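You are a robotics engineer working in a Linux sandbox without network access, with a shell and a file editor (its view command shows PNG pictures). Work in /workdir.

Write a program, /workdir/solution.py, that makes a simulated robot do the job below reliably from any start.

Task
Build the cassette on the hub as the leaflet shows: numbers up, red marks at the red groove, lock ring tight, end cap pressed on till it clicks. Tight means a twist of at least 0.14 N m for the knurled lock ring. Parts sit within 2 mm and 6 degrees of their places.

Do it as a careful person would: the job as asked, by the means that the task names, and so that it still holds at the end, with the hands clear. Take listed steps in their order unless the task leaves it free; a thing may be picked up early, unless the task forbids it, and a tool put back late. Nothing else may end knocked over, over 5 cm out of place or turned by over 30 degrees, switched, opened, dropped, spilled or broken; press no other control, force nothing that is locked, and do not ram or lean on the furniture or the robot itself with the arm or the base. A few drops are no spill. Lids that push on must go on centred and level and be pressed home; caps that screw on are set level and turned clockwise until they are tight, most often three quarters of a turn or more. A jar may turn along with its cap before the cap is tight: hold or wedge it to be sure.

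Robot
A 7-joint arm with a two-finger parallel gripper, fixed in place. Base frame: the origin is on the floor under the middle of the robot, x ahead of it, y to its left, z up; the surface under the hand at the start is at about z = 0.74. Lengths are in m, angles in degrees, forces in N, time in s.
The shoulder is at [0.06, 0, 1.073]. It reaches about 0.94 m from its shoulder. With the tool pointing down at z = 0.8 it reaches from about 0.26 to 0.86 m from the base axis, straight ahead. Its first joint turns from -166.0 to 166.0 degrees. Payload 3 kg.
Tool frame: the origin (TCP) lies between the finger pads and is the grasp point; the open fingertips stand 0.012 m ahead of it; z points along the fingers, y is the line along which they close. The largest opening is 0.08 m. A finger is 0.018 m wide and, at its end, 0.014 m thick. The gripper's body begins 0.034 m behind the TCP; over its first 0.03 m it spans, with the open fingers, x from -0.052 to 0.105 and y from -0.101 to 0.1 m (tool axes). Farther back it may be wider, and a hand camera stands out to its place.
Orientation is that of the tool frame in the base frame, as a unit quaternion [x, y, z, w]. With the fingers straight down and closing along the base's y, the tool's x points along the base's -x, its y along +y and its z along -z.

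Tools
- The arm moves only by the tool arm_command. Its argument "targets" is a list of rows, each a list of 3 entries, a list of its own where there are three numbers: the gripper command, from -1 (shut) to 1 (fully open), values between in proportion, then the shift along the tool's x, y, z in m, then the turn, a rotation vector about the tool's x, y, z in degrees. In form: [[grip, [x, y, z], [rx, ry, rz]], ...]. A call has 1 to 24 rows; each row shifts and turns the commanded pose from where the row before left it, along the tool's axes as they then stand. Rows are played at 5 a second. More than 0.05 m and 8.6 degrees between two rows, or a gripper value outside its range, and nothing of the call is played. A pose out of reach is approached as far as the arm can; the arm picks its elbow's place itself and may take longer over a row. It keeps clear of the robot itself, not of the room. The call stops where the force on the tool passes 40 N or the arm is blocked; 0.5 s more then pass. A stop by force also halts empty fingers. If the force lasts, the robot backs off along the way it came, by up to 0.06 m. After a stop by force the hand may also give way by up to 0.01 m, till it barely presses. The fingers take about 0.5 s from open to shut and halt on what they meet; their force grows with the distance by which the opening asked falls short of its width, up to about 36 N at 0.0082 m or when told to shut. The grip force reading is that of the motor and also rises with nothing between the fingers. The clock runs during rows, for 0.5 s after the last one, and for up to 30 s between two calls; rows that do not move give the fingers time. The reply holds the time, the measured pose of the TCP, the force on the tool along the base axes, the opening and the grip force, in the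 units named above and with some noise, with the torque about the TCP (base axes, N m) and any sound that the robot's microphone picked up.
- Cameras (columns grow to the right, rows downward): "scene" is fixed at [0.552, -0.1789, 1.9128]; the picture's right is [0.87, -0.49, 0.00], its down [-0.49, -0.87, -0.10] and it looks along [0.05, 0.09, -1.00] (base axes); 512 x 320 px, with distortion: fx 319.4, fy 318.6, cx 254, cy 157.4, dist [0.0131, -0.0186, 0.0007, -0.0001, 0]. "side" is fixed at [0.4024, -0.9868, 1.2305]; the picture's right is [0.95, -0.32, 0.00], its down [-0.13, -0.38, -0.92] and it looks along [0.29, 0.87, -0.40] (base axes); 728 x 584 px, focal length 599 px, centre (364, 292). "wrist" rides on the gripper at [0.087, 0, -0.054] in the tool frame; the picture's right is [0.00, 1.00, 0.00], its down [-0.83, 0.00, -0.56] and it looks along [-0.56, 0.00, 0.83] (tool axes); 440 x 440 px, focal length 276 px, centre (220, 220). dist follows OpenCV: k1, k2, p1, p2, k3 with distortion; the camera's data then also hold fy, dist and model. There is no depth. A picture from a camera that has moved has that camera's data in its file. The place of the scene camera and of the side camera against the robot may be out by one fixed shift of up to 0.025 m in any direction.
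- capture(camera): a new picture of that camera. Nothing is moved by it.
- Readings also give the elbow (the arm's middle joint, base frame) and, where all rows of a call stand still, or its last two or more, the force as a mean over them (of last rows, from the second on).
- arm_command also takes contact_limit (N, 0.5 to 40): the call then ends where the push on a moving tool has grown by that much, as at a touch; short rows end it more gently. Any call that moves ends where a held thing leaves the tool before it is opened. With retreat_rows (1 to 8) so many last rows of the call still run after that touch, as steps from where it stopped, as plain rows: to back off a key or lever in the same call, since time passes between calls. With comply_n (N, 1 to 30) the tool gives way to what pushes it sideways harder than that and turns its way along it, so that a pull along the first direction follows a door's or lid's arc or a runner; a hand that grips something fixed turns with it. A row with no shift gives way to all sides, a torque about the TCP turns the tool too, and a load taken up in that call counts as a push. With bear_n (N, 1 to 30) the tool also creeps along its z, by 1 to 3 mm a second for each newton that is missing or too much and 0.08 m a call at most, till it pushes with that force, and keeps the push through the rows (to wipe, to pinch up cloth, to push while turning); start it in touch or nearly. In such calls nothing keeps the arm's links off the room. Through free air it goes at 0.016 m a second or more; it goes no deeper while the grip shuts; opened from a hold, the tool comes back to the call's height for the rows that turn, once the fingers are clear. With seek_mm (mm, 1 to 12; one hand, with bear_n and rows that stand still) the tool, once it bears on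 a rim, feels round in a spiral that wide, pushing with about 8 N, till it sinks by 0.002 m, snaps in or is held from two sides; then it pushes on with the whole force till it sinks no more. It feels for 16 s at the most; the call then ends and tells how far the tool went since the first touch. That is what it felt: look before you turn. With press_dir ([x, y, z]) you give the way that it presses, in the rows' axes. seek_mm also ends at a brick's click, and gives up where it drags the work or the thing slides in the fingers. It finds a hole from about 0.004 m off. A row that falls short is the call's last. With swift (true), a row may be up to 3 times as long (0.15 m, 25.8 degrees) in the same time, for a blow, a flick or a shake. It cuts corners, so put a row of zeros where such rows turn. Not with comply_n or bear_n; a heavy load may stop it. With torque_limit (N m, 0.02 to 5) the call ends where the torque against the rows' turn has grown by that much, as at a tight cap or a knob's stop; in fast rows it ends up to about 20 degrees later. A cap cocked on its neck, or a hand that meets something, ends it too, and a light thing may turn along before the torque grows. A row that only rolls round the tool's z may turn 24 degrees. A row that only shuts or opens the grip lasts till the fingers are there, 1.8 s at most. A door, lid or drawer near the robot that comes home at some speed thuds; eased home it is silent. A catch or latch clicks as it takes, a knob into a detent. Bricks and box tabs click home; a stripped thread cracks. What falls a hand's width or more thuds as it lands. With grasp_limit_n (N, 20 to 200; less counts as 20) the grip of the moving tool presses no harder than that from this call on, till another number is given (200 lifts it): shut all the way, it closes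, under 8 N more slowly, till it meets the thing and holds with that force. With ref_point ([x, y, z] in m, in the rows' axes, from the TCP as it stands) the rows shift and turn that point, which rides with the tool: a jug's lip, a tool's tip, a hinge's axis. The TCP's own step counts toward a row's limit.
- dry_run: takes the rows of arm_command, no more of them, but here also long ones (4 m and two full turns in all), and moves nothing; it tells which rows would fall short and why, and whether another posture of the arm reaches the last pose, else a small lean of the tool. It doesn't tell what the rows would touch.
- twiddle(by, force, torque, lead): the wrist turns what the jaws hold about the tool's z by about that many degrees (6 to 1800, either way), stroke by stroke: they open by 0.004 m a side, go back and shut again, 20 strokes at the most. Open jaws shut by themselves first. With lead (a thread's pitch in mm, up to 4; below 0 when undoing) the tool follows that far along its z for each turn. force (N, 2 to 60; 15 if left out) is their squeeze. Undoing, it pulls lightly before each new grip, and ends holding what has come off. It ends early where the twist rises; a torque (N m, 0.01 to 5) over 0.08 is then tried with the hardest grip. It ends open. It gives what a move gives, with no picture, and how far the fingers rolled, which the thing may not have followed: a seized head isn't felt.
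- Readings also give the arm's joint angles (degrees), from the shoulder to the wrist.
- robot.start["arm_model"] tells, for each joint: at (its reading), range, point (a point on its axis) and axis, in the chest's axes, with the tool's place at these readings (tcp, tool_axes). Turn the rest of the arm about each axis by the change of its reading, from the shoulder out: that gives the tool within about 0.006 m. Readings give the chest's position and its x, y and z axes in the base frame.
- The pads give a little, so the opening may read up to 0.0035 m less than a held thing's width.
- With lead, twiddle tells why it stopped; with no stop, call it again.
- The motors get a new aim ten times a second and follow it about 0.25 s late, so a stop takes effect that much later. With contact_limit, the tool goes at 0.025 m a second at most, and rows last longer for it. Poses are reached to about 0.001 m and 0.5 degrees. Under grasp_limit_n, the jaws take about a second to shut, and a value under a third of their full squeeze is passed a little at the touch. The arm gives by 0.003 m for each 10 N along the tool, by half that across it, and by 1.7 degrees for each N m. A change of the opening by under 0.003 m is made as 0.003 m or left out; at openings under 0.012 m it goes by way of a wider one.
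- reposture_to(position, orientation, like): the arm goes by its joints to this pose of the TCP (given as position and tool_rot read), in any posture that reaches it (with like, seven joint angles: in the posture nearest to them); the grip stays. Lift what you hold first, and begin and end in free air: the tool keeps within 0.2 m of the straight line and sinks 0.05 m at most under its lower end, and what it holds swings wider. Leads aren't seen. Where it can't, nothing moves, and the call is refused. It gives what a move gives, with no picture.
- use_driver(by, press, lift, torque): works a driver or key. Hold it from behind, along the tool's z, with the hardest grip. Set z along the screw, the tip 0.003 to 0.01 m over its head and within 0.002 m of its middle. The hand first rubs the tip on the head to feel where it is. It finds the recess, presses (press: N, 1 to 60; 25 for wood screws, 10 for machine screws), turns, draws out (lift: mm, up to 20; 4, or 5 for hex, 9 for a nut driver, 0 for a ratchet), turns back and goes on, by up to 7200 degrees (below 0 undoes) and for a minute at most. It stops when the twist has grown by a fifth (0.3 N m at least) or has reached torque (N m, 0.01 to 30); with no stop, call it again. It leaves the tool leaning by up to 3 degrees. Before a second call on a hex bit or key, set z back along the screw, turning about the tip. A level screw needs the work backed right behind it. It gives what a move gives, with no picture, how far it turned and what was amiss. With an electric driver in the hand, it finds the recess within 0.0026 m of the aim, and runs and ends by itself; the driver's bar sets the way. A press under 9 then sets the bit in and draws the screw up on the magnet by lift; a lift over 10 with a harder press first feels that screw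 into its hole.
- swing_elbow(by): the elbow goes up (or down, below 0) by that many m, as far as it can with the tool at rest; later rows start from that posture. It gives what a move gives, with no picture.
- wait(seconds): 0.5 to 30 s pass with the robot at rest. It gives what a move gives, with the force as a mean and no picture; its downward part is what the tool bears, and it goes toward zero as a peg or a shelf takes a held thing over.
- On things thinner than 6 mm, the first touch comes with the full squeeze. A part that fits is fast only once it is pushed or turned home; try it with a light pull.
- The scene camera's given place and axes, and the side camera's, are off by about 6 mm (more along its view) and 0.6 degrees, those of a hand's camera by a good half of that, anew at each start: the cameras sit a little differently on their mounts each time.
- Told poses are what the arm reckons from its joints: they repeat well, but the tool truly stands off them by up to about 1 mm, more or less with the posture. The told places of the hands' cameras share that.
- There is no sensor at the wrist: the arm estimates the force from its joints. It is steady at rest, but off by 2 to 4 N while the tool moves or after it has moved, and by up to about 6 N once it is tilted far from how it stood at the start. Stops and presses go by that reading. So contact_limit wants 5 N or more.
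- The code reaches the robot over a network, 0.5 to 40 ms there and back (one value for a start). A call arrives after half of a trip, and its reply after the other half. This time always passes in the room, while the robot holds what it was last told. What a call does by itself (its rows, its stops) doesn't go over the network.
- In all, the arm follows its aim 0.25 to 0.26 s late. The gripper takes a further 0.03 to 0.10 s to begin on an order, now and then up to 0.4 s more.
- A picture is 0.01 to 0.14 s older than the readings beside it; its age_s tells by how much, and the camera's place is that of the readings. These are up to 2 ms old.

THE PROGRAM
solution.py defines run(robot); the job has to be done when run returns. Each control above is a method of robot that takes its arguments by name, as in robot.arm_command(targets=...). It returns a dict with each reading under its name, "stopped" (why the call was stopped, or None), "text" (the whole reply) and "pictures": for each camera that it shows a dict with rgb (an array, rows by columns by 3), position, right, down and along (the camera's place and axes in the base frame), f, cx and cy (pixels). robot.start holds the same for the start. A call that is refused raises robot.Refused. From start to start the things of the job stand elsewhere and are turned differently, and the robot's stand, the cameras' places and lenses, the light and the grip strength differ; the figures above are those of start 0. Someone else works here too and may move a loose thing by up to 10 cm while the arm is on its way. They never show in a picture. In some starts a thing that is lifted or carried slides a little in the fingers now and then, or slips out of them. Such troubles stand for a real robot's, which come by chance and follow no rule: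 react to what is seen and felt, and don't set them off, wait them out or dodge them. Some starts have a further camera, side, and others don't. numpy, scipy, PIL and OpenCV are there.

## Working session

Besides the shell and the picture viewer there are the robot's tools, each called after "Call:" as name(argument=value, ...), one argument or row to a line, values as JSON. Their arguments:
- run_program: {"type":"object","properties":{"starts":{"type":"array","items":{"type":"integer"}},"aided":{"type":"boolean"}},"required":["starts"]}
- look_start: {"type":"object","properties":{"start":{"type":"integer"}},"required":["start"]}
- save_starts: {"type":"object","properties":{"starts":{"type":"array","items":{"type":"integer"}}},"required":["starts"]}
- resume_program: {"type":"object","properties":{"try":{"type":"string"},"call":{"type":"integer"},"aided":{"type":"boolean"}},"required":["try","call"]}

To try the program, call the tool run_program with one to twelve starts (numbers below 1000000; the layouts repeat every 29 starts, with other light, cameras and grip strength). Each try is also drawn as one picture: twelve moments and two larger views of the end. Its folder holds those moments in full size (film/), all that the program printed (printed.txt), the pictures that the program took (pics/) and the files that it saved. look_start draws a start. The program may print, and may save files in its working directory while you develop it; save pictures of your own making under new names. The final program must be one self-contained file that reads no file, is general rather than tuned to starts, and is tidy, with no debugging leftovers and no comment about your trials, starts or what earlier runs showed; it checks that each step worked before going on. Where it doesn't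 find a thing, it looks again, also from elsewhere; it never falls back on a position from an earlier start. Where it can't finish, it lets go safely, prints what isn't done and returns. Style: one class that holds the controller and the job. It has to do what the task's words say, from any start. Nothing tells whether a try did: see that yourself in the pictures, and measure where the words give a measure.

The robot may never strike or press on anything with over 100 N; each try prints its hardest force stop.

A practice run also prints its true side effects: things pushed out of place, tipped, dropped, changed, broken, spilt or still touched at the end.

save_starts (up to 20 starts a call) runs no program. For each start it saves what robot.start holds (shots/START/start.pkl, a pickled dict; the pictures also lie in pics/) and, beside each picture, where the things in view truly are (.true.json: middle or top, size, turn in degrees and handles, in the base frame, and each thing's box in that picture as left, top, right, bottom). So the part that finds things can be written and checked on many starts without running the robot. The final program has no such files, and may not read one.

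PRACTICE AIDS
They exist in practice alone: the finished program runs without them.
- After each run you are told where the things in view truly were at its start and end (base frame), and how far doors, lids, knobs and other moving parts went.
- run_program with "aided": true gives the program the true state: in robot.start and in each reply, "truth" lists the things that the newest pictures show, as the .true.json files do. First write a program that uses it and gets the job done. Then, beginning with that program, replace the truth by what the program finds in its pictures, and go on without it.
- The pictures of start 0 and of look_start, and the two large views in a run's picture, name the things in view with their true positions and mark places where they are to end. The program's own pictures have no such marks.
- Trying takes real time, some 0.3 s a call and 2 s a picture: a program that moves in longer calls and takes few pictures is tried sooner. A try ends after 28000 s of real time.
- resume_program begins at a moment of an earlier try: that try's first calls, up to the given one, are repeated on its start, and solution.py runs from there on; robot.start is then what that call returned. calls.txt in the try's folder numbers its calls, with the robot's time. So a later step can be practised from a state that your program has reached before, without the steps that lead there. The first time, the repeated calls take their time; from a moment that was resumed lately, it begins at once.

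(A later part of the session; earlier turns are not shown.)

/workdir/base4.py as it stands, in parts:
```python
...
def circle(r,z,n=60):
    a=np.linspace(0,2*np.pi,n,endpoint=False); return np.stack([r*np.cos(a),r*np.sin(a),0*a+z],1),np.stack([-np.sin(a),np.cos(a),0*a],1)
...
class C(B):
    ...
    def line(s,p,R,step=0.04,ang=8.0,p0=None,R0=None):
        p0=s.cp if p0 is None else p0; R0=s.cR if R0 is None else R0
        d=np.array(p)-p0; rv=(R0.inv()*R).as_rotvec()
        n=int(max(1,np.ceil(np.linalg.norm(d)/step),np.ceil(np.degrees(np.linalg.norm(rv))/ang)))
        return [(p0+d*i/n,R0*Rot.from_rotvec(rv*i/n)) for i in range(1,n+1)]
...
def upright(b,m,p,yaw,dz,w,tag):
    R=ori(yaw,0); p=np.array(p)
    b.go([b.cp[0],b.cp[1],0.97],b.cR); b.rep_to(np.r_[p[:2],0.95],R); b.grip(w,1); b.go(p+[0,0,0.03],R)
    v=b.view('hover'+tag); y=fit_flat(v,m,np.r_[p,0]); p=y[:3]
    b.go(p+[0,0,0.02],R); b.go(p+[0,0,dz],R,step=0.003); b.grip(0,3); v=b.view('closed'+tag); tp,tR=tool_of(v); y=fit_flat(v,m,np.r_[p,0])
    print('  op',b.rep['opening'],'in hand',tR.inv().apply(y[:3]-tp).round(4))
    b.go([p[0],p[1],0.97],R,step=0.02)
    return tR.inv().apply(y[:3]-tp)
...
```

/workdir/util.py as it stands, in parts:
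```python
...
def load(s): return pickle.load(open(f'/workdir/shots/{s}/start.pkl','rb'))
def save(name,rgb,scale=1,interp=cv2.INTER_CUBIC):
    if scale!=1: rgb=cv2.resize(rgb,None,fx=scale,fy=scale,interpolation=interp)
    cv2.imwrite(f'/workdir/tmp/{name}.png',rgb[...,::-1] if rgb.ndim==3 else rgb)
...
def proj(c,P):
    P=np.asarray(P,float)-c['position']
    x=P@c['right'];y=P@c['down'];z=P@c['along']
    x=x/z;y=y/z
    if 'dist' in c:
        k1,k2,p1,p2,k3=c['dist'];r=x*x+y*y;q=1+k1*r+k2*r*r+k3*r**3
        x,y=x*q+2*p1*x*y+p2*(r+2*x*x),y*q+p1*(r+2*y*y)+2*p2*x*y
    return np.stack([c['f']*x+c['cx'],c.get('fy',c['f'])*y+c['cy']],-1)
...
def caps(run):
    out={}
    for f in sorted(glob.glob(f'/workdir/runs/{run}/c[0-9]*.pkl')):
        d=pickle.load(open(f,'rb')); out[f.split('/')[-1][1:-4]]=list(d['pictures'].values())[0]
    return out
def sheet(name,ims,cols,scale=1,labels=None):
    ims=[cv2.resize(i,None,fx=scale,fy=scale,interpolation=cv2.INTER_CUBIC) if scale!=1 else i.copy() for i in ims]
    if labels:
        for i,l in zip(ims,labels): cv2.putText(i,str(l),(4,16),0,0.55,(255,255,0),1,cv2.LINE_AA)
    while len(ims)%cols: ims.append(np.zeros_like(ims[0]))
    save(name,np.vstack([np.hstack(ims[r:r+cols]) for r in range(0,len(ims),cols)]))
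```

```bash
cd /workdir && cat util.py && ls runs && ls runs/011_start0 && ls shots/0 shots/0/pics && tail -c 3000 solution.py
```

```text
import pickle, json, numpy as np, cv2
def load(s): return pickle.load(open(f'/workdir/shots/{s}/start.pkl','rb'))
def save(name,rgb,scale=1,interp=cv2.INTER_CUBIC):
    if scale!=1: rgb=cv2.resize(rgb,None,fx=scale,fy=scale,interpolation=interp)
    cv2.imwrite(f'/workdir/tmp/{name}.png',rgb[...,::-1] if rgb.ndim==3 else rgb)
np.set_printoptions(precision=4,suppress=True,linewidth=200)
def ray(c,uv):
    uv=np.atleast_2d(np.array(uv,float))
    K=np.array([[c['f'],0,c['cx']],[0,c.get('fy',c['f']),c['cy']],[0,0,1]])
    n=cv2.undistortPoints(uv[:,None],K,np.array(c.get('dist',np.zeros(5)),float))[:,0]
    d=n[:,:1]*c['right']+n[:,1:]*c['down']+c['along']
    return d/np.linalg.norm(d,axis=1,keepdims=True)
def tri(obs):
    A=np.zeros((3,3));b=np.zeros(3)
    for c,uv in obs:
        d=ray(c,uv)[0];M=np.eye(3)-np.outer(d,d);A+=M;b+=M@c['position']
    return np.linalg.solve(A,b)
def onz(c,uv,z):
    d=ray(c,uv); return c['position']+d*((z-c['position'][2])/d[:,2])[:,None]
def proj(c,P):
    P=np.asarray(P,float)-c['position']
    x=P@c['right'];y=P@c['down'];z=P@c['along']
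    x=x/z;y=y/z
    if 'dist' in c:
        k1,k2,p1,p2,k3=c['dist'];r=x*x+y*y;q=1+k1*r+k2*r*r+k3*r**3
        x,y=x*q+2*p1*x*y+p2*(r+2*x*x),y*q+p1*(r+2*y*y)+2*p2*x*y
    return np.stack([c['f']*x+c['cx'],c.get('fy',c['f'])*y+c['cy']],-1)
def ortho(c,xy,z,half,res):
    n=int(round(2*half/res)); g=(np.arange(n)-(n-1)/2)*res
    X,Y=np.meshgrid(g,-g)
    uv=proj(c,np.stack([X+xy[0],Y+xy[1],np.full_like(X,z)],-1)).astype(np.float32)
    return cv2.remap(c['rgb'],uv[...,0],uv[...,1],cv2.INTER_CUBIC)
import glob
def caps(run):
    out={}
    for f in sorted(glob.glob(f'/workdir/runs/{run}/c[0-9]*.pkl')):
        d=pickle.load(open(f,'rb')); out[f.split('/')[-1][1:-4]]=list(d['pictures'].values())[0]
    return out
def sheet(name,ims,cols,scale=1,labels=None):
    ims=[cv2.resize(i,None,fx=scale,fy=scale,interpolation=cv2.INTER_CUBIC) if scale!=1 else i.copy() for i in ims]
    if labels:
        for i,l in zip(ims,labels): cv2.putText(i,str(l),(4,16),0,0.55,(255,255,0),1,cv2.LINE_AA)
    while len(ims)%cols: ims.append(np.zeros_like(ims[0]))
    save(name,np.vstack([np.hstack(ims[r:r+cols]) for r in range(0,len(ims),cols)]))
003_start0
004_start0
005_start0
006_start0
007_start0
008_start0
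009_start0
010_start0
011_start0
011_start1
011_start10
011_start11
011_start2
011_start3
011_start4
011_start5
011_start6
011_start7
011_start8
011_start9
012_start0
013_start0
014_start0
015_start0
016_start0
017_start0
018_start0
019_start0
020_start0
021_start0
022_start0
023_start0
c000_survey.pkl
c001_survey.pkl
c002_survey.pkl
calls.txt
film
film.png
pics
printed.txt
solution.py
shots/0:
pics
start.pkl

shots/0/pics:
000_scene.json
000_scene.png
000_scene.true.json
000_side.json
000_side.png
000_side.true.json
000_wrist.json
000_wrist.png
000_wrist.true.json
  else: raise SystemExit
    finish(b,m,yaw,w,tag)
def over(b,m,Rp,pp,yaw,tag,bore,tw=5,up=0):
    p,R=tool_for(HUB,yaw,Rp,pp,0,0,0,0); b.rep_to(np.r_[p[:2],0.96],R)
    v=b.view('above'+tag); tp,tR=tool_of(v); M,q=fit6q(v,m,tR.as_matrix()@Rp,tp+tR.apply(pp),tw); Rp,pp=tR.inv().as_matrix()@M,tR.inv().apply(q-tp)
    b.go(*tool_for(HUB,yaw,Rp,pp,0,0,0,22),step=0.02); b.go(*tool_for(HUB,yaw,Rp,pp,0,0,0,6+up),step=0.005)
    M,q,c,Rp,pp=measure(b,m,Rp,pp,'low'+tag,bore,tw); c[2]=HUB[2]
    return c,Rp,pp
def small(b,n,xy,mark,das,rc,d,w,end=-2.2,tilt=30,up=0):
    da=choose(b,xy,mark,das,tilt,rc,d)
    m,Rp,pp=across(b,n,xy,mark,da,tilt,rc,d,w); hook(b,m,Rp,pp,180,180+da+90,w,str(n),end=end,up=up)
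def finish(b,m,yaw,w,tag,side=False):
    b.grip(w,3); b.go(b.cp+[0,0,0.03],b.cR,step=0.01); b.view('after'+tag)
    print('  ',[(t['name'][:12],t['centre'],t['yaw'],t['tilt']) for t in sorted(b.rep.get('truth',[]),key=lambda t:t['centre'][2])][-1:])
def circles(*rs):
    a=[circle(r*1e-3,0,40) for r in rs]; return np.vstack([x[0] for x in a]),np.vstack([x[1] for x in a])
def upright(b,m,p,yaw,dz,w,tag):
    R=ori(yaw,0); p=np.array(p)
    b.go([b.cp[0],b.cp[1],0.97],b.cR); b.rep_to(np.r_[p[:2],0.95],R); b.grip(w,1); b.go(p+[0,0,0.03],R)
    v=b.view('hover'+tag); y=fit_flat(v,m,np.r_[p,0]); p=y[:3]
    b.go(p+[0,0,0.02],R); b.go(p+[0,0,dz],R,step=0.003); b.grip(0,3); v=b.view('closed'+tag); tp,tR=tool_of(v); y=fit_flat(v,m,np.r_[p,0])
    print('  op',b.rep['opening'],'in hand',tR.inv().apply(y[:3]-tp).round(4))
    b.go([p[0],p[1],0.97],R,step=0.02)
    return tR.inv().apply(y[:3]-tp)
def say(b,tag): print(tag,(b.p-HUB).round(4)*1e3,b.rep['ft_force'],b.rep['ft_torque'],b.rep['opening'],b.rep['joint angles'][6],[l for l in b.rep['text'].split('\n') if l.split(':')[0] not in b.rep or l.startswith('sound')],b.rep['stopped'])
def extra(b): return {k:v for k,v in b.rep.items() if k not in ('text','truth','pictures','clock','position','tool_rot','ft_force','ft_torque','opening','finger_force','joint angles','elbow','chest position','chest axes')}
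def run(robot):
    b=C(robot); b.model=MODEL; b.g=0.43
    def tr(n): print([(t['centre'],t['yaw'],t['tilt'],t['foot_top_z']) for t in b.cap('t')['truth'] if n in t['name']])
    b.take(robot.twiddle(by=90,lead=1.0,torque=0.28,force=20)); print(extra(b)); tr('lock'); b.cp,b.cR=b.p.copy(),b.R
    b.go(b.cp+[0,0,0.04],b.cR); b.view('ringdone'); b.cap('ringdone','side')
    m=circles(10.2,7.2); pp=upright(b,m,(0.430,-0.16,0.761),0,0.001,0.036,'cap')
    R=ori(0,0); at=lambda z:HUB+[0,0,z*1e-3]-R.apply(pp)
    b.rep_to(at(70),R); b.go(at(42),R); b.view('caphi'); b.go(at(38),R,step=0.004); b.view('caplo'); say(b,'lo')
    for z in range(36,14,-2):
        b.go(at(z),R,step=0.001); say(b,str(z)); print(extra(b) if len(extra(b))>1 else '',end='')
        if b.rep['stopped'] or b.rep['ft_force'][2]>30: break
    tr('cap'); b.cap('capin','side'); b.grip(0.036,3); b.go(b.cp+[0,0,0.04],b.cR); tr('cap'); b.cap('capdone','side')
```

View /workdir/start0/pics/000_side.png

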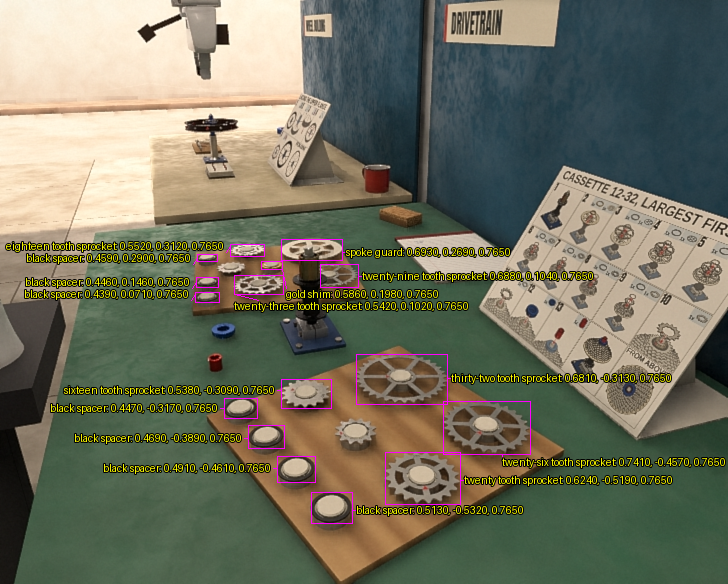

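```bash
cd /workdir && cat > t.py <<'E'
from util import *
ims=[]
for s in (0,3,7):
    c=caps(f'011_start{s}') if 0 else None
    for f in sorted(glob.glob(f'runs/011_start{s}/c00*.pkl')):
        d=pickle.load(open(f,'rb')); ims.append(d['pictures']['wrist']['rgb'])
sheet('sv',ims,3)
d=load(0); print(d.keys()); print({k:v for k,v in d['pictures']['scene'].items() if k!='rgb'})
t=json.load(open('shots/0/pics/000_scene.true.json')); print(type(t)); 
for x in (t if isinstance(t,list) else t['things']): print(x)
E
python3 t.py | cut -c1-330; cat runs/011_start0/solution.py | tail -20
```

```text
dict_keys(['stopped', 'text', 'clock', 'position', 'tool_rot', 'ft_force', 'ft_torque', 'opening', 'finger_force', 'joint angles', 'elbow', 'chest position', 'chest axes', 'pictures', 'arm_model'])
{'position': array([ 0.552 , -0.1789,  1.9128]), 'right': array([ 0.8731, -0.4876,  0.    ]), 'down': array([-0.4853, -0.8689, -0.0974]), 'along': array([ 0.0475,  0.085 , -0.9952]), 'f': 319.4, 'cx': 254.0, 'cy': 157.4, 'fy': 318.6, 'dist': array([ 0.0131, -0.0186,  0.0007, -0.0001,  0.    ]), 'model': 'radial', 'age_s': 0.111}
<class 'dict'>
{'name': 'spoke guard', 'centre': [0.693, 0.269, 0.765], 'size': [0.141, 0.141, 0.002], 'yaw': -95.0, 'tilt': 0, 'foot_top_z': [0.764, 0.766], 'box': [209, 37, 247, 74]}
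{'name': 'gold shim', 'centre': [0.586, 0.198, 0.765], 'size': [0.042, 0.043, 0.002], 'yaw': -95.0, 'tilt': 0, 'foot_top_z': [0.764, 0.766], 'box': [206, 80, 218, 92]}
{'name': 'thirty-two tooth sprocket', 'centre': [0.681, -0.313, 0.765], 'size': [0.134, 0.134, 0.002], 'yaw': -108.0, 'tilt': 0, 'foot_top_z': [0.764, 0.766], 'box': [286, 175, 323, 213]}
{'name': 'black spacer', 'centre': [0.439, 0.071, 0.765], 'size': [0.042, 0.043, 0.002], 'yaw': -95.0, 'tilt': 0, 'foot_top_z': [0.764, 0.766], 'box': [188, 129, 199, 141]}
{'name': 'twenty-nine tooth sprocket', 'centre': [0.688, 0.104, 0.765], 'size': [0.121, 0.121, 0.002], 'yaw': -45.0, 'tilt': 0, 'foot_top_z': [0.764, 0.766], 'box': [233, 78, 266, 110]}
{'name': 'black spacer', 'centre': [0.446, 0.146, 0.765], 'size': [0.042, 0.043, 0.002], 'yaw': -95.0, 'tilt': 0, 'foot_top_z': [0.764, 0.766], 'box': [180, 110, 191, 123]}
{'name': 'twenty-six tooth sprocket', 'centre': [0.741, -0.457, 0.765], 'size': [0.109, 0.109, 0.002], 'yaw': -53.0, 'tilt': 0, 'foot_top_z': [0.764, 0.766], 'box': [325, 205, 356, 237]}
{'name': 'black spacer', 'centre': [0.447, -0.317, 0.765], 'size': [0.042, 0.043, 0.002], 'yaw': -73.0, 'tilt': 0, 'foot_top_z': [0.764, 0.766], 'box': [242, 222, 255, 234]}
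{'name': 'twenty-three tooth sprocket', 'centre': [0.542, 0.102, 0.765], 'size': [0.097, 0.097, 0.002], 'yaw': -120.0, 'tilt': 0, 'foot_top_z': [0.764, 0.766], 'box': [201, 101, 228, 127]}
{'name': 'black spacer', 'centre': [0.469, -0.389, 0.765], 'size': [0.042, 0.043, 0.002], 'yaw': -73.0, 'tilt': 0, 'foot_top_z': [0.764, 0.766], 'box': [258, 236, 271, 249]}
{'name': 'twenty tooth sprocket', 'centre': [0.624, -0.519, 0.765], 'size': [0.085, 0.085, 0.002], 'yaw': -13.0, 'tilt': 0, 'foot_top_z': [0.764, 0.766], 'box': [309, 241, 333, 266]}
{'name': 'black spacer', 'centre': [0.491, -0.461, 0.765], 'size': [0.042, 0.043, 0.002], 'yaw': -73.0, 'tilt': 0, 'foot_top_z': [0.764, 0.766], 'box': [274, 251, 286, 264]}
{'name': 'eighteen tooth sprocket', 'centre': [0.552, 0.312, 0.765], 'size': [0.077, 0.077, 0.002], 'yaw': -65.0, 'tilt': 0, 'foot_top_z': [0.764, 0.766], 'box': [179, 54, 199, 74]}
{'name': 'black spacer', 'centre': [0.513, -0.532, 0.765], 'size': [0.042, 0.043, 0.002], 'yaw': -73.0, 'tilt': 0, 'foot_top_z': [0.764, 0.766], 'box': [290, 265, 302, 279]}
{'name': 'sixteen tooth sprocket', 'centre': [0.538, -0.309, 0.765], 'size': [0.068, 0.067, 0.002], 'yaw': -128.0, 'tilt': 0, 'foot_top_z': [0.764, 0.766], 'box': [261, 204, 280, 223]}
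{'name': 'black spacer', 'centre': [0.459, 0.29, 0.765], 'size': [0.042, 0.043, 0.002], 'yaw': -95.0, 'tilt': 0, 'foot_top_z': [0.764, 0.766], 'box': [164, 76, 175, 87]}
    q=P+(E-P)*((0.0148-P[:,2])/(E[2]-P[:,2]))[:,None]; vis&=~((K==4)&(np.hypot(q[:,0],q[:,1])<0.0067))
    if part is not None:
        for z in (part[2]-c[2],part[2]-c[2]-0.002):
            q=P+(E-P)*((z-P[:,2])/(E[2]-P[:,2]))[:,None]+c-part
            vis&=~((P[:,2]<z+1e-3)&(np.hypot(q[:,0],q[:,1])>bore))
    return P[vis],T[vis]
def fit_hub(v,c,part=None,bore=0.0155):
    P,T=hub_pts(v,c,part,bore=bore)
    _,a,b=max((v.edges(P+c+[a*3e-4,b*3e-4,0],T,1.)[2].sum(),a,b) for a in range(-6,7) for b in range(-6,7))
    x=c+[a*3e-4,b*3e-4,0]
    for w in (1.5,1,1):
        P,T=hub_pts(v,x,part,bore=bore); e=v.edges(P+x,T,w)
        x=least_squares(lambda x:np.r_[((v.proj(P+x)-e[0])*e[1]).sum(1)*e[2],(x[2]-c[2])*2000],x,loss='cauchy',f_scale=0.3,x_scale=1e-3).x
    return x,e[2].mean()
def run(robot):
    b=C(robot)
    for az in (28,-8,-42):
        t=rz(np.radians(az))@[0.57,0,0]+[0.06,0,0.76]
        R=ori(az,18); cam=t-R.apply([-0.5624,0,0.8268])*0.42
        b.rep_to(cam-R.apply(MOUNT_P),R); b.cap('survey')
```

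View /workdir/tmp/sv.png

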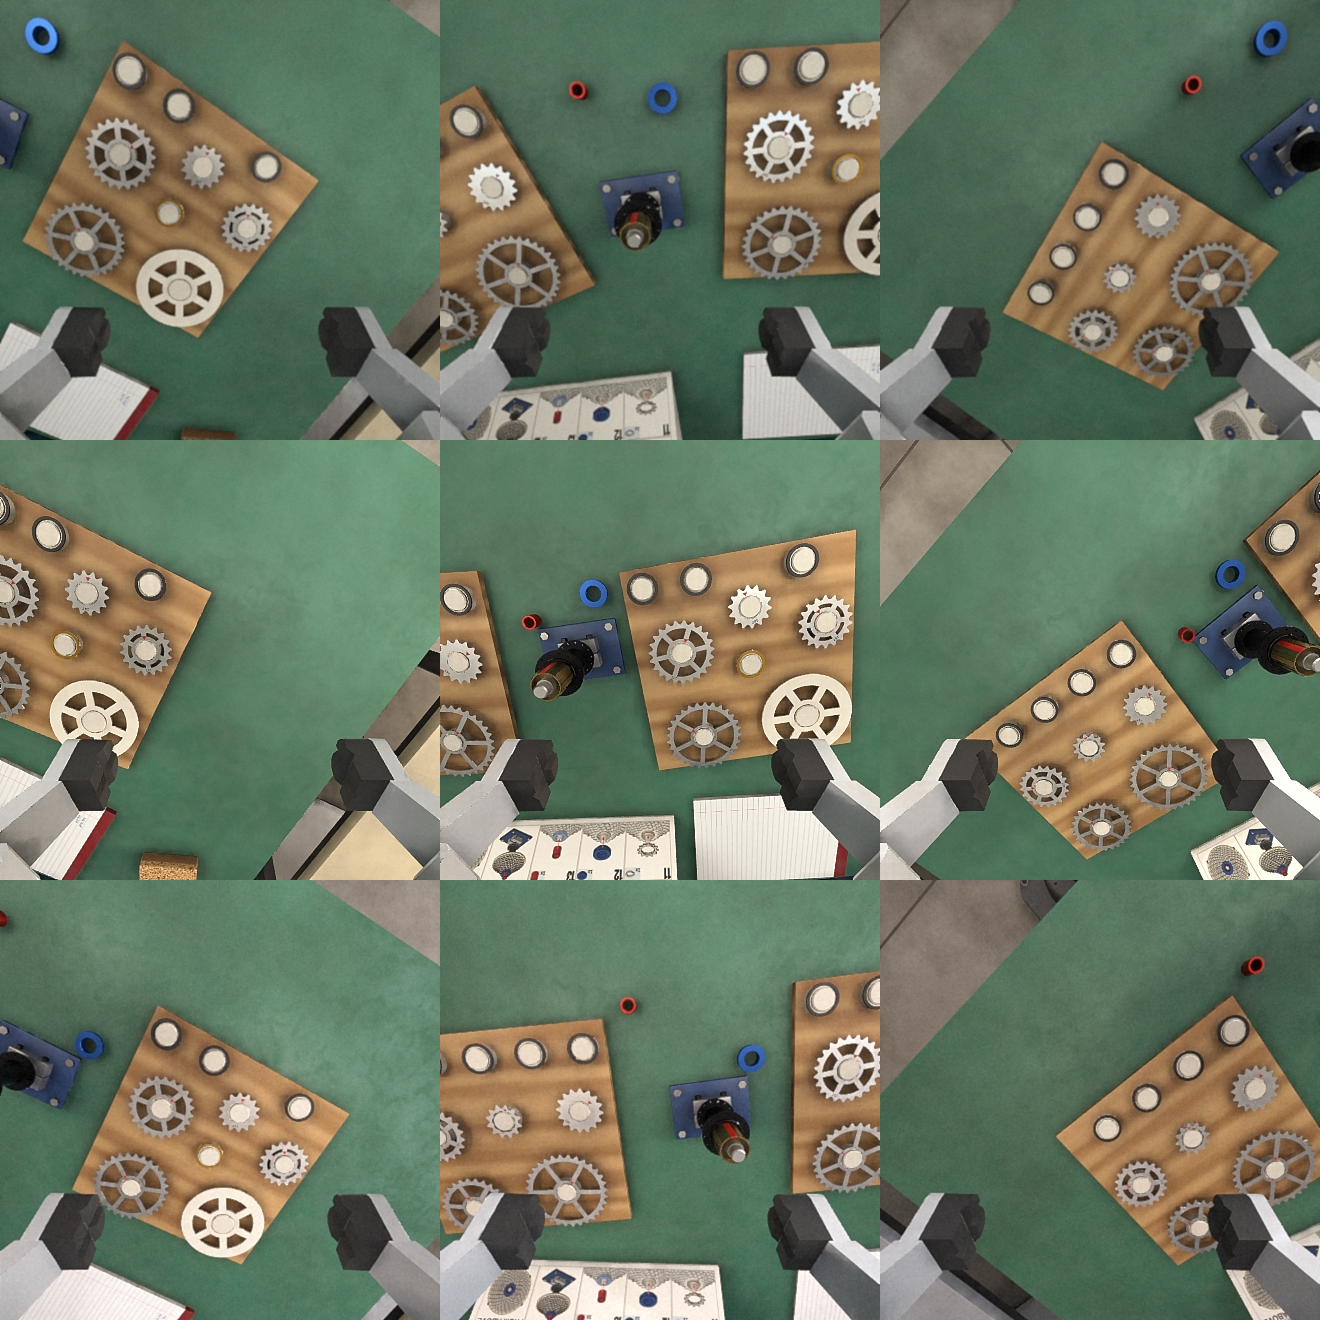

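```bash
cd /workdir && cat > t.py <<'E'
from util import *
from scipy.spatial.transform import Rotation as Rot
import os
orders=set(); 
for s in range(29):
    d=load(s); names=[]
    t=json.load(open(f'shots/{s}/pics/000_scene.true.json'))['things']
    orders.add(tuple(x['name'] for x in t))
    if s<29: print(s,d['chest position'],d['position'],sorted(set(x['foot_top_z'][1] for x in t)),list(d['pictures']), len(t),end=' | ' if s%2==0 else '\n')
print(len(orders))
for o in orders: print([n.split()[0] for n in o])
ims=[]
for s in range(29):
    d=load(s)
    if 'side' in d['pictures']:
        c=d['pictures']['side']; uv=proj(c,np.array(d['position'])+[0,0,0.05])
        if 80<uv[0]<640 and uv[1]>45:
            u,v=int(uv[0]),int(uv[1]); im=cv2.copyMakeBorder(c['rgb'],100,100,100,100,0)[v+100-70:v+100+50,u+100-80:u+100+80]
            im=cv2.resize(im,None,fx=4,fy=4,interpolation=cv2.INTER_CUBIC)
            R=Rot.from_quat(d['tool_rot'])
            for x in (-0.05,0,0.05,0.1):
                for z in (0,-0.034,-0.064,-0.1):
                    q=(proj(c,np.array(d['position'])+R.apply([x,0,z]))-[u-80,v-70]+0.5)*4-0.5
                    cv2.circle(im,tuple(q.round().astype(int)),2,(0,255,0),-1)
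            ims.append(im)
sheet('hand',ims[:4],2)
E
python3 t.py; ls runs/022_start0 runs/023_start0 | head -60
```

```text
0 [-0.0001, 0.0001, 1.073] [0.4873, 0.2361, 1.1591] [0.766] ['scene', 'wrist', 'side'] 16 | 1 [0.0, 0.0, 1.073] [0.257, 0.4974, 1.1691] [0.766] ['scene', 'wrist', 'side'] 16
2 [0.0002, 0.0001, 1.073] [0.2294, 0.4653, 1.1173] [0.766] ['scene', 'wrist', 'side'] 16 | 3 [-0.0, -0.0, 1.0731] [0.5264, 0.0259, 1.163] [0.766] ['scene', 'wrist', 'side'] 16
4 [-0.0001, -0.0, 1.073] [0.4265, 0.0728, 1.0913] [0.766] ['scene', 'wrist', 'side'] 16 | 5 [-0.0001, 0.0002, 1.0731] [0.4422, -0.1203, 1.161] [0.766] ['scene', 'wrist', 'side'] 16
6 [-0.0001, -0.0001, 1.073] [0.404, 0.1342, 1.1707] [0.766] ['scene', 'wrist', 'side'] 16 | 7 [0.0001, 0.0, 1.0729] [0.4975, 0.2207, 1.0976] [0.766] ['scene', 'wrist', 'side'] 16
8 [0.0001, -0.0002, 1.0731] [0.3947, -0.0504, 1.1704] [0.766] ['scene', 'wrist', 'side'] 16 | 9 [-0.0, -0.0001, 1.073] [0.4343, -0.0192, 1.1001] [0.766] ['scene', 'wrist', 'side'] 16
10 [0.0, -0.0001, 1.073] [0.5393, 0.036, 1.0924] [0.766] ['scene', 'wrist', 'side'] 16 | 11 [0.0, 0.0, 1.073] [0.5054, 0.2362, 1.0954] [0.766] ['scene', 'wrist', 'side'] 16
12 [-0.0002, -0.0001, 1.0729] [0.3173, 0.4612, 1.0946] [0.766] ['scene', 'wrist', 'side'] 16 | 13 [0.0, -0.0001, 1.073] [0.3586, 0.1996, 1.1493] [0.766] ['scene', 'wrist', 'side'] 16
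14 [-0.0002, -0.0001, 1.0729] [0.4891, 0.2685, 1.1787] [0.766] ['scene', 'wrist', 'side'] 16 | 15 [0.0001, -0.0, 1.073] [0.494, -0.2188, 1.1808] [0.766] ['scene', 'wrist', 'side'] 16
16 [0.0002, 0.0001, 1.073] [0.3773, 0.1332, 1.1418] [0.766] ['scene', 'wrist', 'side'] 16 | 17 [0.0, -0.0001, 1.0732] [0.3583, 0.2003, 1.1344] [0.766] ['scene', 'wrist', 'side'] 16
18 [-0.0001, 0.0, 1.0731] [0.4042, 0.0724, 1.1059] [0.766] ['scene', 'wrist', 'side'] 16 | 19 [-0.0, -0.0001, 1.0731] [0.5234, 0.1713, 1.1775] [0.766] ['scene', 'wrist', 'side'] 16
20 [0.0001, 0.0, 1.0731] [0.2943, 0.4768, 1.1187] [0.766] ['scene', 'wrist', 'side'] 16 | 21 [0.0002, -0.0001, 1.0729] [0.3515, 0.3408, 1.1058] [0.766] ['scene', 'wrist', 'side'] 16
22 [-0.0, -0.0001, 1.073] [0.3269, 0.226, 1.1815] [0.766] ['scene', 'wrist', 'side'] 16 | 23 [-0.0001, 0.0001, 1.073] [0.5114, -0.0179, 1.0864] [0.766] ['scene', 'wrist', 'side'] 16
24 [-0.0, -0.0001, 1.073] [0.3307, 0.2272, 1.1459] [0.766] ['scene', 'wrist', 'side'] 16 | 25 [0.0, -0.0, 1.073] [0.4281, -0.2484, 1.1323] [0.766] ['scene', 'wrist', 'side'] 16
26 [-0.0, -0.0001, 1.073] [0.3498, 0.4372, 1.0901] [0.766] ['scene', 'wrist', 'side'] 16 | 27 [0.0001, -0.0001, 1.0729] [0.5268, 0.0626, 1.1446] [0.766] ['scene', 'wrist', 'side'] 16
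28 [-0.0, 0.0001, 1.073] [0.2793, 0.4311, 1.1777] [0.766] ['scene', 'wrist', 'side'] 16 | 1
['spoke', 'gold', 'thirty-two', 'black', 'twenty-nine', 'black', 'twenty-six', 'black', 'twenty-three', 'black', 'twenty', 'black', 'eighteen', 'black', 'sixteen', 'black']
runs/022_start0:
c000_tw.pkl
c001_tw.pkl
c002_tw.pkl
c003_tw.pkl
c004_tw.pkl
c005_tw.pkl
calls.txt
film
film.png
pics
printed.txt
solution.py

runs/023_start0:
c000_t.pkl
c001_ringdone.pkl
c002_ringdone.pkl
c003_hovercap.pkl
c004_closedcap.pkl
c005_caphi.pkl
c006_caplo.pkl
c007_t.pkl
c008_capin.pkl
c009_t.pkl
c010_capdone.pkl
calls.txt
film
film.png
pics
printed.txt
solution.py
```

View /workdir/tmp/hand.png

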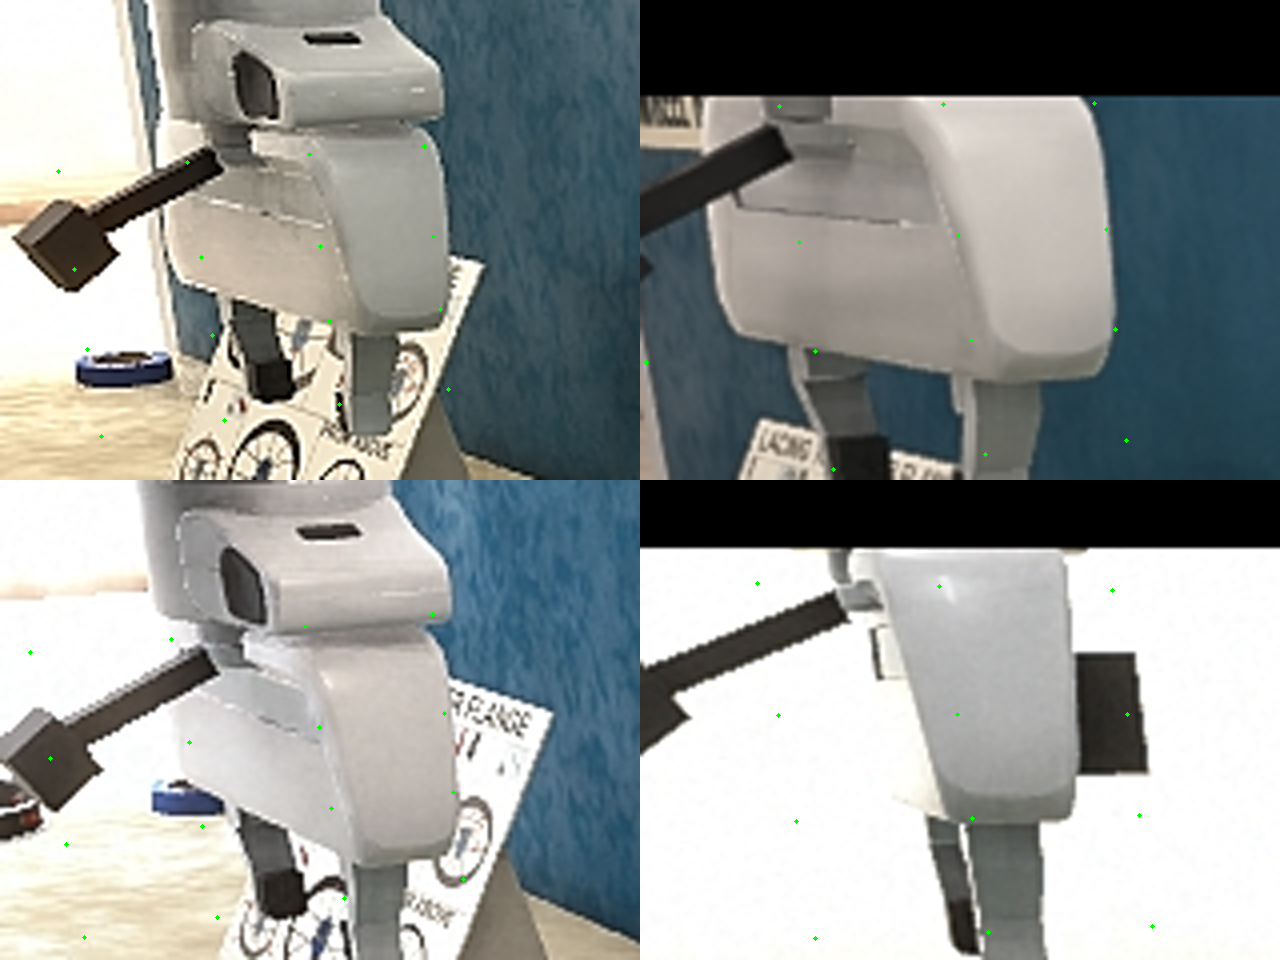

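```bash
cd /workdir && cat > t.py <<'E'
from util import *
L=[]
for f in sorted(glob.glob('runs/0[12]*_start0/c[0-9]*.pkl')):
    d=pickle.load(open(f,'rb'))
    if 'wrist' in d['pictures'] and 'pose' in d and ('hover' in f or 'survey' in f or 'after' in f): L.append((round(d['pose']['opening']*1e3),f))
import collections
print(collections.Counter(o for o,f in L))
def crop(f):
    d=pickle.load(open(f,'rb')); return d['pictures']['wrist']['rgb']
a=crop('runs/011_start0/c000_survey.pkl'); b=crop([f for o,f in L if o==13 and 'hover' in f][0]); c=crop([f for o,f in L if o==52 and 'hover' in f][0])
def z(im,x0,y0,w,h,k):
    o=cv2.resize(((im[y0:y0+h,x0:x0+w]/255.)**0.6*255).astype(np.uint8),None,fx=k,fy=k,interpolation=cv2.INTER_CUBIC)
    for x in range(x0,x0+w):
        if x%20==0: cv2.putText(o,str(x),(int((x-x0+.5)*k),12),0,0.4,(255,255,0)); cv2.line(o,(int((x-x0+.5)*k),0),(int((x-x0+.5)*k),20),(255,255,0))
    for y in range(y0,y0+h):
        if y%20==0: cv2.putText(o,str(y),(0,int((y-y0+.5)*k)),0,0.4,(255,255,0)); cv2.line(o,(0,int((y-y0+.5)*k)),(30,int((y-y0+.5)*k)),(255,255,0))
    return o
save('fing',np.vstack([np.hstack([z(a,0,290,130,150,5),z(a,300,290,130,150,5)]),z(b,90,290,260,150,5)]))
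E
python3 t.py
```

```text
Counter({13: 16, 52: 15, 50: 13, 10: 12, 80: 7, 19: 4, 70: 3, 78: 2, 62: 2, 36: 1})
```

View /workdir/tmp/fing.png

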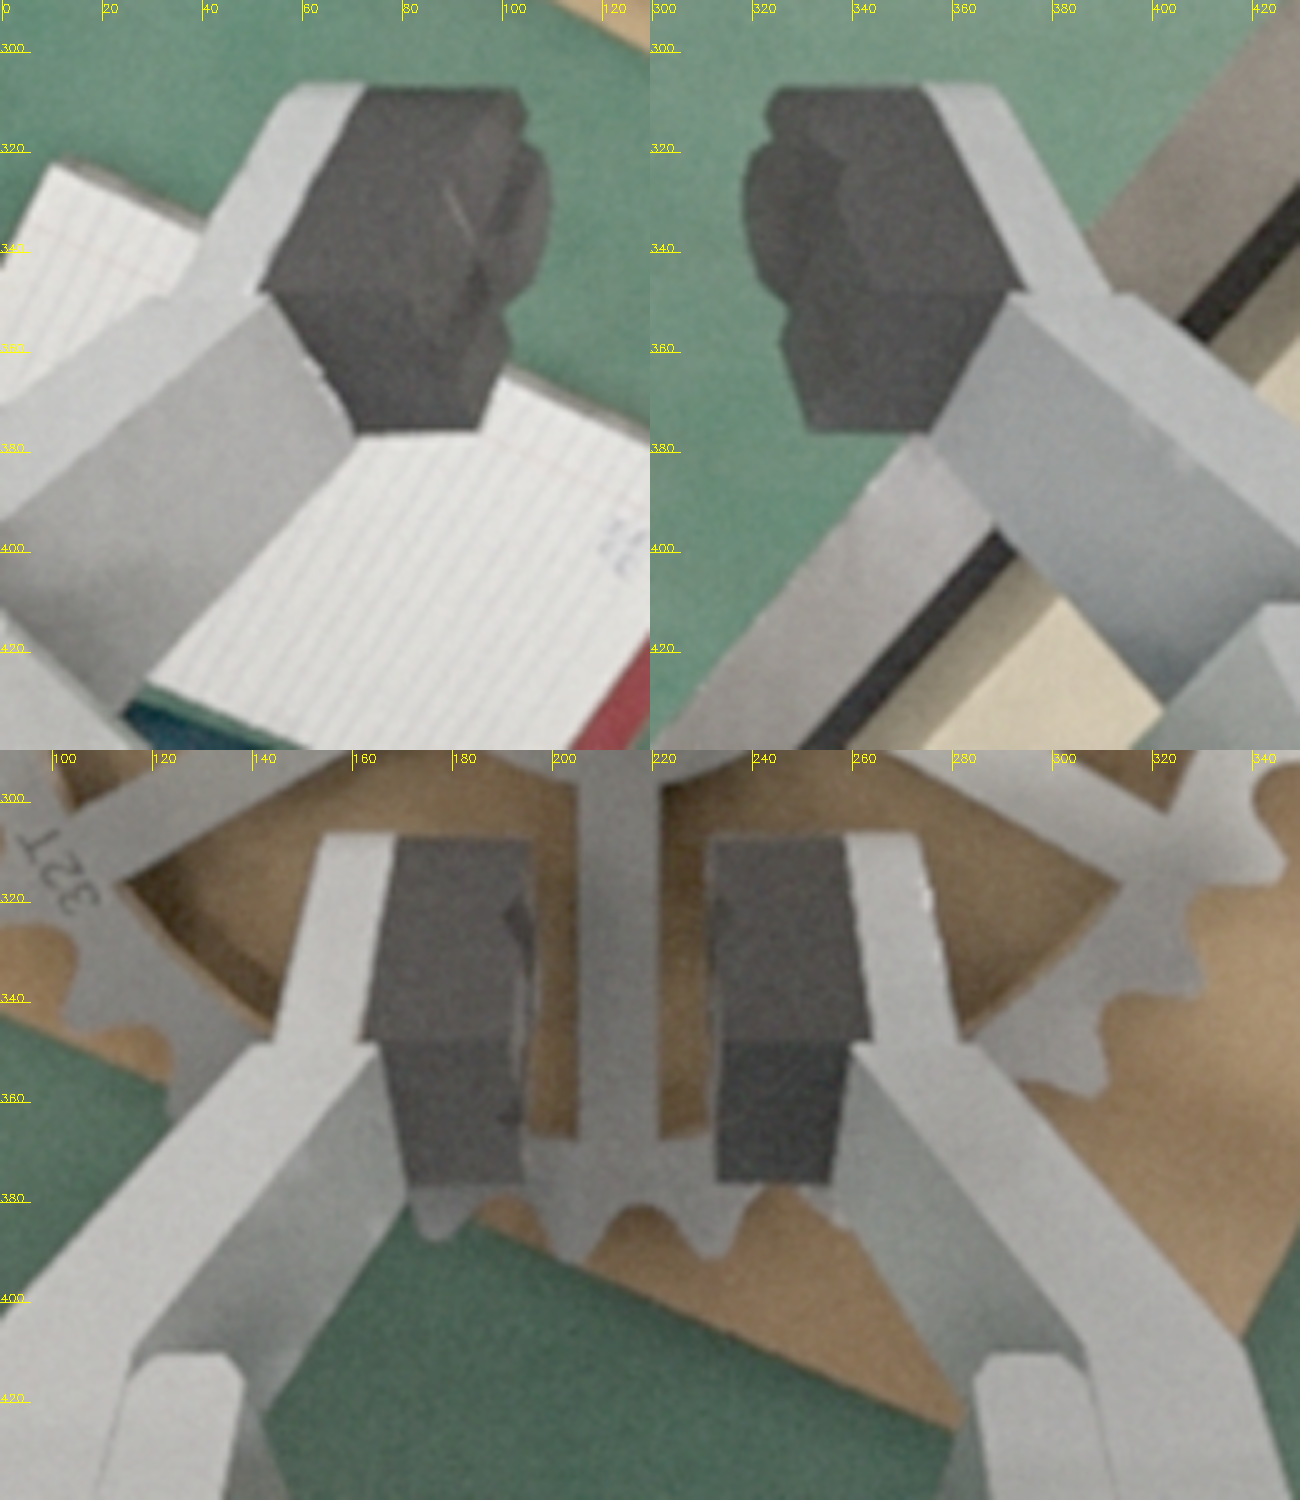

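```bash
mkdir -p /workdir/src && cd /workdir && cat > src/a_geo.py <<'E'
"""Builds the 12-32 cassette on its hub, guided by the wrist camera.

Lengths are in millimetres and angles in degrees; poses are 4 x 4 matrices.
A part's frame lies in the middle of its top face, with x towards its red mark.
The hub's frame lies in the middle of the splined body's rim, with x towards the red groove.
"""
from types import SimpleNamespace as Record

import cv2
import numpy as np
from scipy.spatial.transform import Rotation

X, Y, Z = np.eye(3)
inv = np.linalg.inv
norm = np.linalg.norm


# ---------------------------------------------------------------- poses

def pose_of(rotation, place=(0, 0, 0)):
    pose = np.eye(4)
    pose[:3, :3], pose[:3, 3] = rotation, place
    return pose


def shift(x=0.0, y=0.0, z=0.0):
    return pose_of(np.eye(3), (x, y, z))


def turn(axis, angle=1.0):
    """A turn about an axis; without an angle, the axis is a rotation vector in degrees."""
    return pose_of(cv2.Rodrigues(np.radians(np.multiply(axis, angle), dtype=float))[0])


def turn_vector(pose):
    return Rotation.from_matrix(pose[:3, :3]).as_rotvec(degrees=True)


def apply(pose, points):
    return np.asarray(points, float) @ pose[:3, :3].T + pose[:3, 3]


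def heading(vector):
    return np.degrees(np.arctan2(vector[1], vector[0]))


def lean(pose):
    """How far the pose's z stands from upright."""
    return np.degrees(np.arccos(min(pose[2, 2], 1.0)))


def wrap(angle):
    return (angle + 180) % 360 - 180


def level(place, yaw=0.0):
    return shift(*place) @ turn(Z, yaw)


def at_height(pose, z):
    return shift(z=z - pose[2, 3]) @ pose


def hand(yaw, pitch):
    """Fingers down; the hand leans by pitch towards yaw, and the camera stands on the other side."""
    return turn(Z, yaw) @ turn(Y, 180 + pitch)


def between(start, goal, step, step_angle):
    """Poses along the straight way from start to goal, the goal included."""
    way, swing = goal[:3, 3] - start[:3, 3], turn_vector(inv(start) @ goal)
    count = int(max(1, np.ceil(norm(way) / step), np.ceil(norm(swing) / step_angle)))
    return [shift(*way * share) @ start @ turn(swing, share) for share in np.arange(1, count + 1) / count]
E
cat > src/b_pic.py <<'E'


# ---------------------------------------------------------------- pictures

CAMERA_MOUNT = shift(86.6, 0, -54.2) @ turn(Y, -34.22) @ turn(Z, 90)


def make_picture(shot, opening, mount=CAMERA_MOUNT):
    """A wrist picture with the tool's pose at that moment and the camera's calibrated pose."""
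    axes = Rotation.from_matrix(np.array([shot['right'], shot['down'], shot['along']]).T).as_matrix()
    tool = pose_of(axes, 1000 * np.array(shot['position'])) @ inv(CAMERA_MOUNT)
    tones = cv2.GaussianBlur(np.sqrt(shot['rgb'].astype(np.float32)), (0, 0), 0.7)
    picture = Record(tones=tones, tool=tool, camera=tool @ mount, focal=shot['f'],
                     centre=np.array([shot['cx'], shot['cy']]))
    free = np.zeros(tones.shape[:2], np.uint8)
    free[3:-3, 3:-3] = 1
    for side in (1, -1):
        for block in FINGER_BLOCKS:
            corners = project(picture, apply(tool, (block + Y * opening / 2) * [1, side, 1]))
            cv2.fillConvexPoly(free, cv2.convexHull(corners.round().astype(np.int32)), 0)
    picture.free = free
    return picture


def project(picture, points):
    seen = apply(inv(picture.camera), points)
    return seen[..., :2] / np.maximum(seen[..., 2:], 1) * picture.focal + picture.centre


def on_plane(picture, pixel, z):
    """The point at height z that a pixel shows."""
    ray = picture.camera[:3, :3] @ [*(np.asarray(pixel) - picture.centre) / picture.focal, 1]
    return picture.camera[:3, 3] + ray * (z - picture.camera[2, 3]) / ray[2]


def sample(image, pixels, mode=cv2.INTER_LINEAR):
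    grid = pixels.reshape(-1, pixels.shape[-2], 2).astype(np.float32)
    return cv2.remap(image, grid, None, mode).reshape(pixels.shape[:-1] + image.shape[2:])


def in_sight(picture, pixels):
    return sample(picture.free, pixels, cv2.INTER_NEAREST) > 0


def grain_of(tones):
    """For each pixel, twice the direction of its edge as a vector that is long where the edge is clear."""
    dx, dy = (cv2.Sobel(tones, cv2.CV_32F, *order, scale=1 / 8) for order in ((1, 0), (0, 1)))
    xx, xy, yy = (cv2.GaussianBlur((a * b).sum(2), (0, 0), 0.6) for a, b in ((dx, dx), (dx, dy), (dy, dy)))
    return np.dstack([xx - yy, 2 * xy]) / (xx + yy + 0.15)[..., None]


def outline_pixels(picture, outline, poses):
    """Where an outline shows at one or many poses, and its normals there."""
    rotation, place = np.swapaxes(poses[..., :3, :3], -1, -2), poses[..., None, :3, 3]
    points = outline[:, :3] @ rotation + place
    pixels = project(picture, points)
    along = project(picture, points + 0.1 * outline[:, 3:] @ rotation) - pixels
    along /= norm(along, axis=-1, keepdims=True) + 1e-9
    return points, pixels, along[..., ::-1] * [1, -1]


def agreement(picture, outline, poses):
    """How well the picture's edges run along an outline at each pose: 0 by chance, 1 at best."""
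    if not hasattr(picture, 'grain'):
        picture.grain = grain_of(picture.tones)
    _, pixels, normals = outline_pixels(picture, outline, np.asarray(poses))
    grain, seen = sample(picture.grain, pixels), in_sight(picture, pixels)
    nx, ny = normals[..., 0], normals[..., 1]
    match = grain[..., 0] * (nx * nx - ny * ny) + grain[..., 1] * 2 * nx * ny
    return (match * seen).sum(-1) / np.maximum(seen.sum(-1), 0.5 * len(outline))


def best_pose(picture, outline, poses):
    poses = np.reshape(poses, (-1, 4, 4))
    scores = np.concatenate([agreement(picture, outline, poses[i:i + 2000]) for i in range(0, len(poses), 2000)])
    return poses[scores.argmax()], scores.max()


def around(pose, reach, step):
    """The pose shifted over a level grid."""
    steps = np.arange(-reach, reach + step / 2, step)
    return np.array([shift(x, y) for x in steps for y in steps]) @ pose


def nearest_edges(picture, pixels, normals, window):
    """The distance along each normal to the likeliest edge within the window, and its weight."""
    steps = np.arange(-window - 1, window + 1.01, 0.5)
    profile = sample(picture.tones, pixels[:, None] + normals[:, None] * steps[:, None], cv2.INTER_CUBIC)
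    slope = norm(profile[:, 2:] - profile[:, :-2], axis=2)
    before, here, after, steps = slope[:, :-2], slope[:, 1:-1], slope[:, 2:], steps[2:-2]
    merit = here * (here >= after) * (here > before) * np.exp(-0.5 * (steps / window) ** 2)
    pick = np.arange(len(pixels)), merit.argmax(1)
    bend = np.minimum(before[pick] - 2 * here[pick] + after[pick], -1e-6)
    found = (merit[pick] > 0.3) & in_sight(picture, pixels)
    distance = steps[pick[1]] + 0.25 * (before[pick] - after[pick]) / bend
    return distance * found, np.minimum(here[pick], 1) * found


def fit(views, pose, play, windows=(3, 2, 1.5)):
    """Refines a pose on the edges of (picture, outline) pairs.

    play says how far it may be off along, and about, the base axes.
    """
    start, change = pose, np.zeros(6)
    scale = np.array([1, 1, 1, *np.radians([1, 1, 1])])
    for window in windows:
        slopes, gaps, weights = [], [], []
        for picture, outline in views:
            points, pixels, normals = outline_pixels(picture, outline, pose)
            gap, weight = nearest_edges(picture, pixels, normals, window)
            slope = np.stack([((project(picture, points + 0.1 * axis) - pixels) * normals).sum(1) * 10
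                              for axis in (X, Y, Z)], 1)
            slopes.append(np.hstack([slope, np.cross(points - pose[:3, 3], slope)]) * scale)
            gaps.append(gap)
            weights.append(weight)
        slope, gap, weight = np.vstack(slopes), np.concatenate(gaps), np.concatenate(weights) ** 2
        gap = gap + slope @ change
        for softness in (2, 1, 0.6, 0.4, 0.4, 0.4):
            trust = weight / (1 + ((gap - slope @ change) / softness) ** 2)
            change = np.linalg.solve(slope.T * trust @ slope + np.diag(0.5 / np.square(play)), slope.T * trust @ gap)
        pose = pose_of(turn(change[3:])[:3, :3] @ start[:3, :3], start[:3, 3] + change[:3])
    return pose
E
cat > fing.py <<'E'
from util import *
exec(open('src/a_geo.py').read()); FINGER_BLOCKS=[]; exec(open('src/b_pic.py').read())
from scipy.optimize import least_squares
CAL=np.array([2.15,-2.6,0.8,-0.46,0.2,-0.1]); M0=CAMERA_MOUNT@shift(*CAL[:3])@turn(CAL[3:])
print(CAMERA_MOUNT)
def pic(f):
    d=pickle.load(open(f,'rb')); p=make_picture(d['pictures']['wrist'],0,M0); p.op=d['pose']['opening']*1e3; p.camera=M0; return p
L=[f for f in sorted(glob.glob('runs/0[12]*_start0/c[0-9]*.pkl')) if ('hover' in f or 'survey' in f) and 'pose' in pickle.load(open(f,'rb'))]
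P=[pic(f) for f in L]; print(len(P))
a=[p for p in P if p.op>79][0]; b=[p for p in P if 12<p.op<14][0]
obs={'A':((72.5,307),(169,306.8)),'B':((51,348),(162,348)),'C':((71,376.5),(171,376.5)),'D':((95.5,376),(194.5,376)),'E':((58,306.5),(154,306.3)),'F':((35,349),(144,348.5)),'G':((103.5,307.5),(196,307)),'B2':((53.5,348),(165.5,348)),'F2':((29,349),(139,348.5))}
for k,(u,v) in obs.items():
    r=least_squares(lambda x:np.r_[project(a,(x+Y*a.op/2)*[1,-1,1])-u,project(b,(x+Y*b.op/2)*[1,-1,1])-v],[5,5,0]); print(k,r.x.round(2),r.fun.round(2))
E
python3 fing.py
```

```text
[[  0.      -0.8269  -0.5624  86.6   ]
 [  1.       0.       0.       0.    ]
 [  0.      -0.5624   0.8269 -54.2   ]
 [  0.       0.       0.       1.    ]]
47
A [8.66 8.83 9.76] [ 0.   -0.13 -0.    0.13]
B [ 8.81  8.66 -5.38] [ 0.   -0.01 -0.    0.01]
C [-7.78  7.5  -5.71] [ 0.    0.01 -0.   -0.01]
D [-8.55 -0.31 -5.18] [ 0.    0.01 -0.   -0.01]
E [ 8.36 14.17 10.2 ] [ 0.   -0.13 -0.    0.13]
F [ 7.12 14.53 -4.64] [ 0.   -0.26 -0.    0.26]
G [ 5.18 -0.24 12.31] [ 0.   -0.28 -0.    0.28]
B2 [ 9.52  7.45 -5.8 ] [ 0.   -0.01 -0.    0.01]
F2 [ 7.85 15.85 -5.06] [ 0.   -0.26 -0.    0.26]
```

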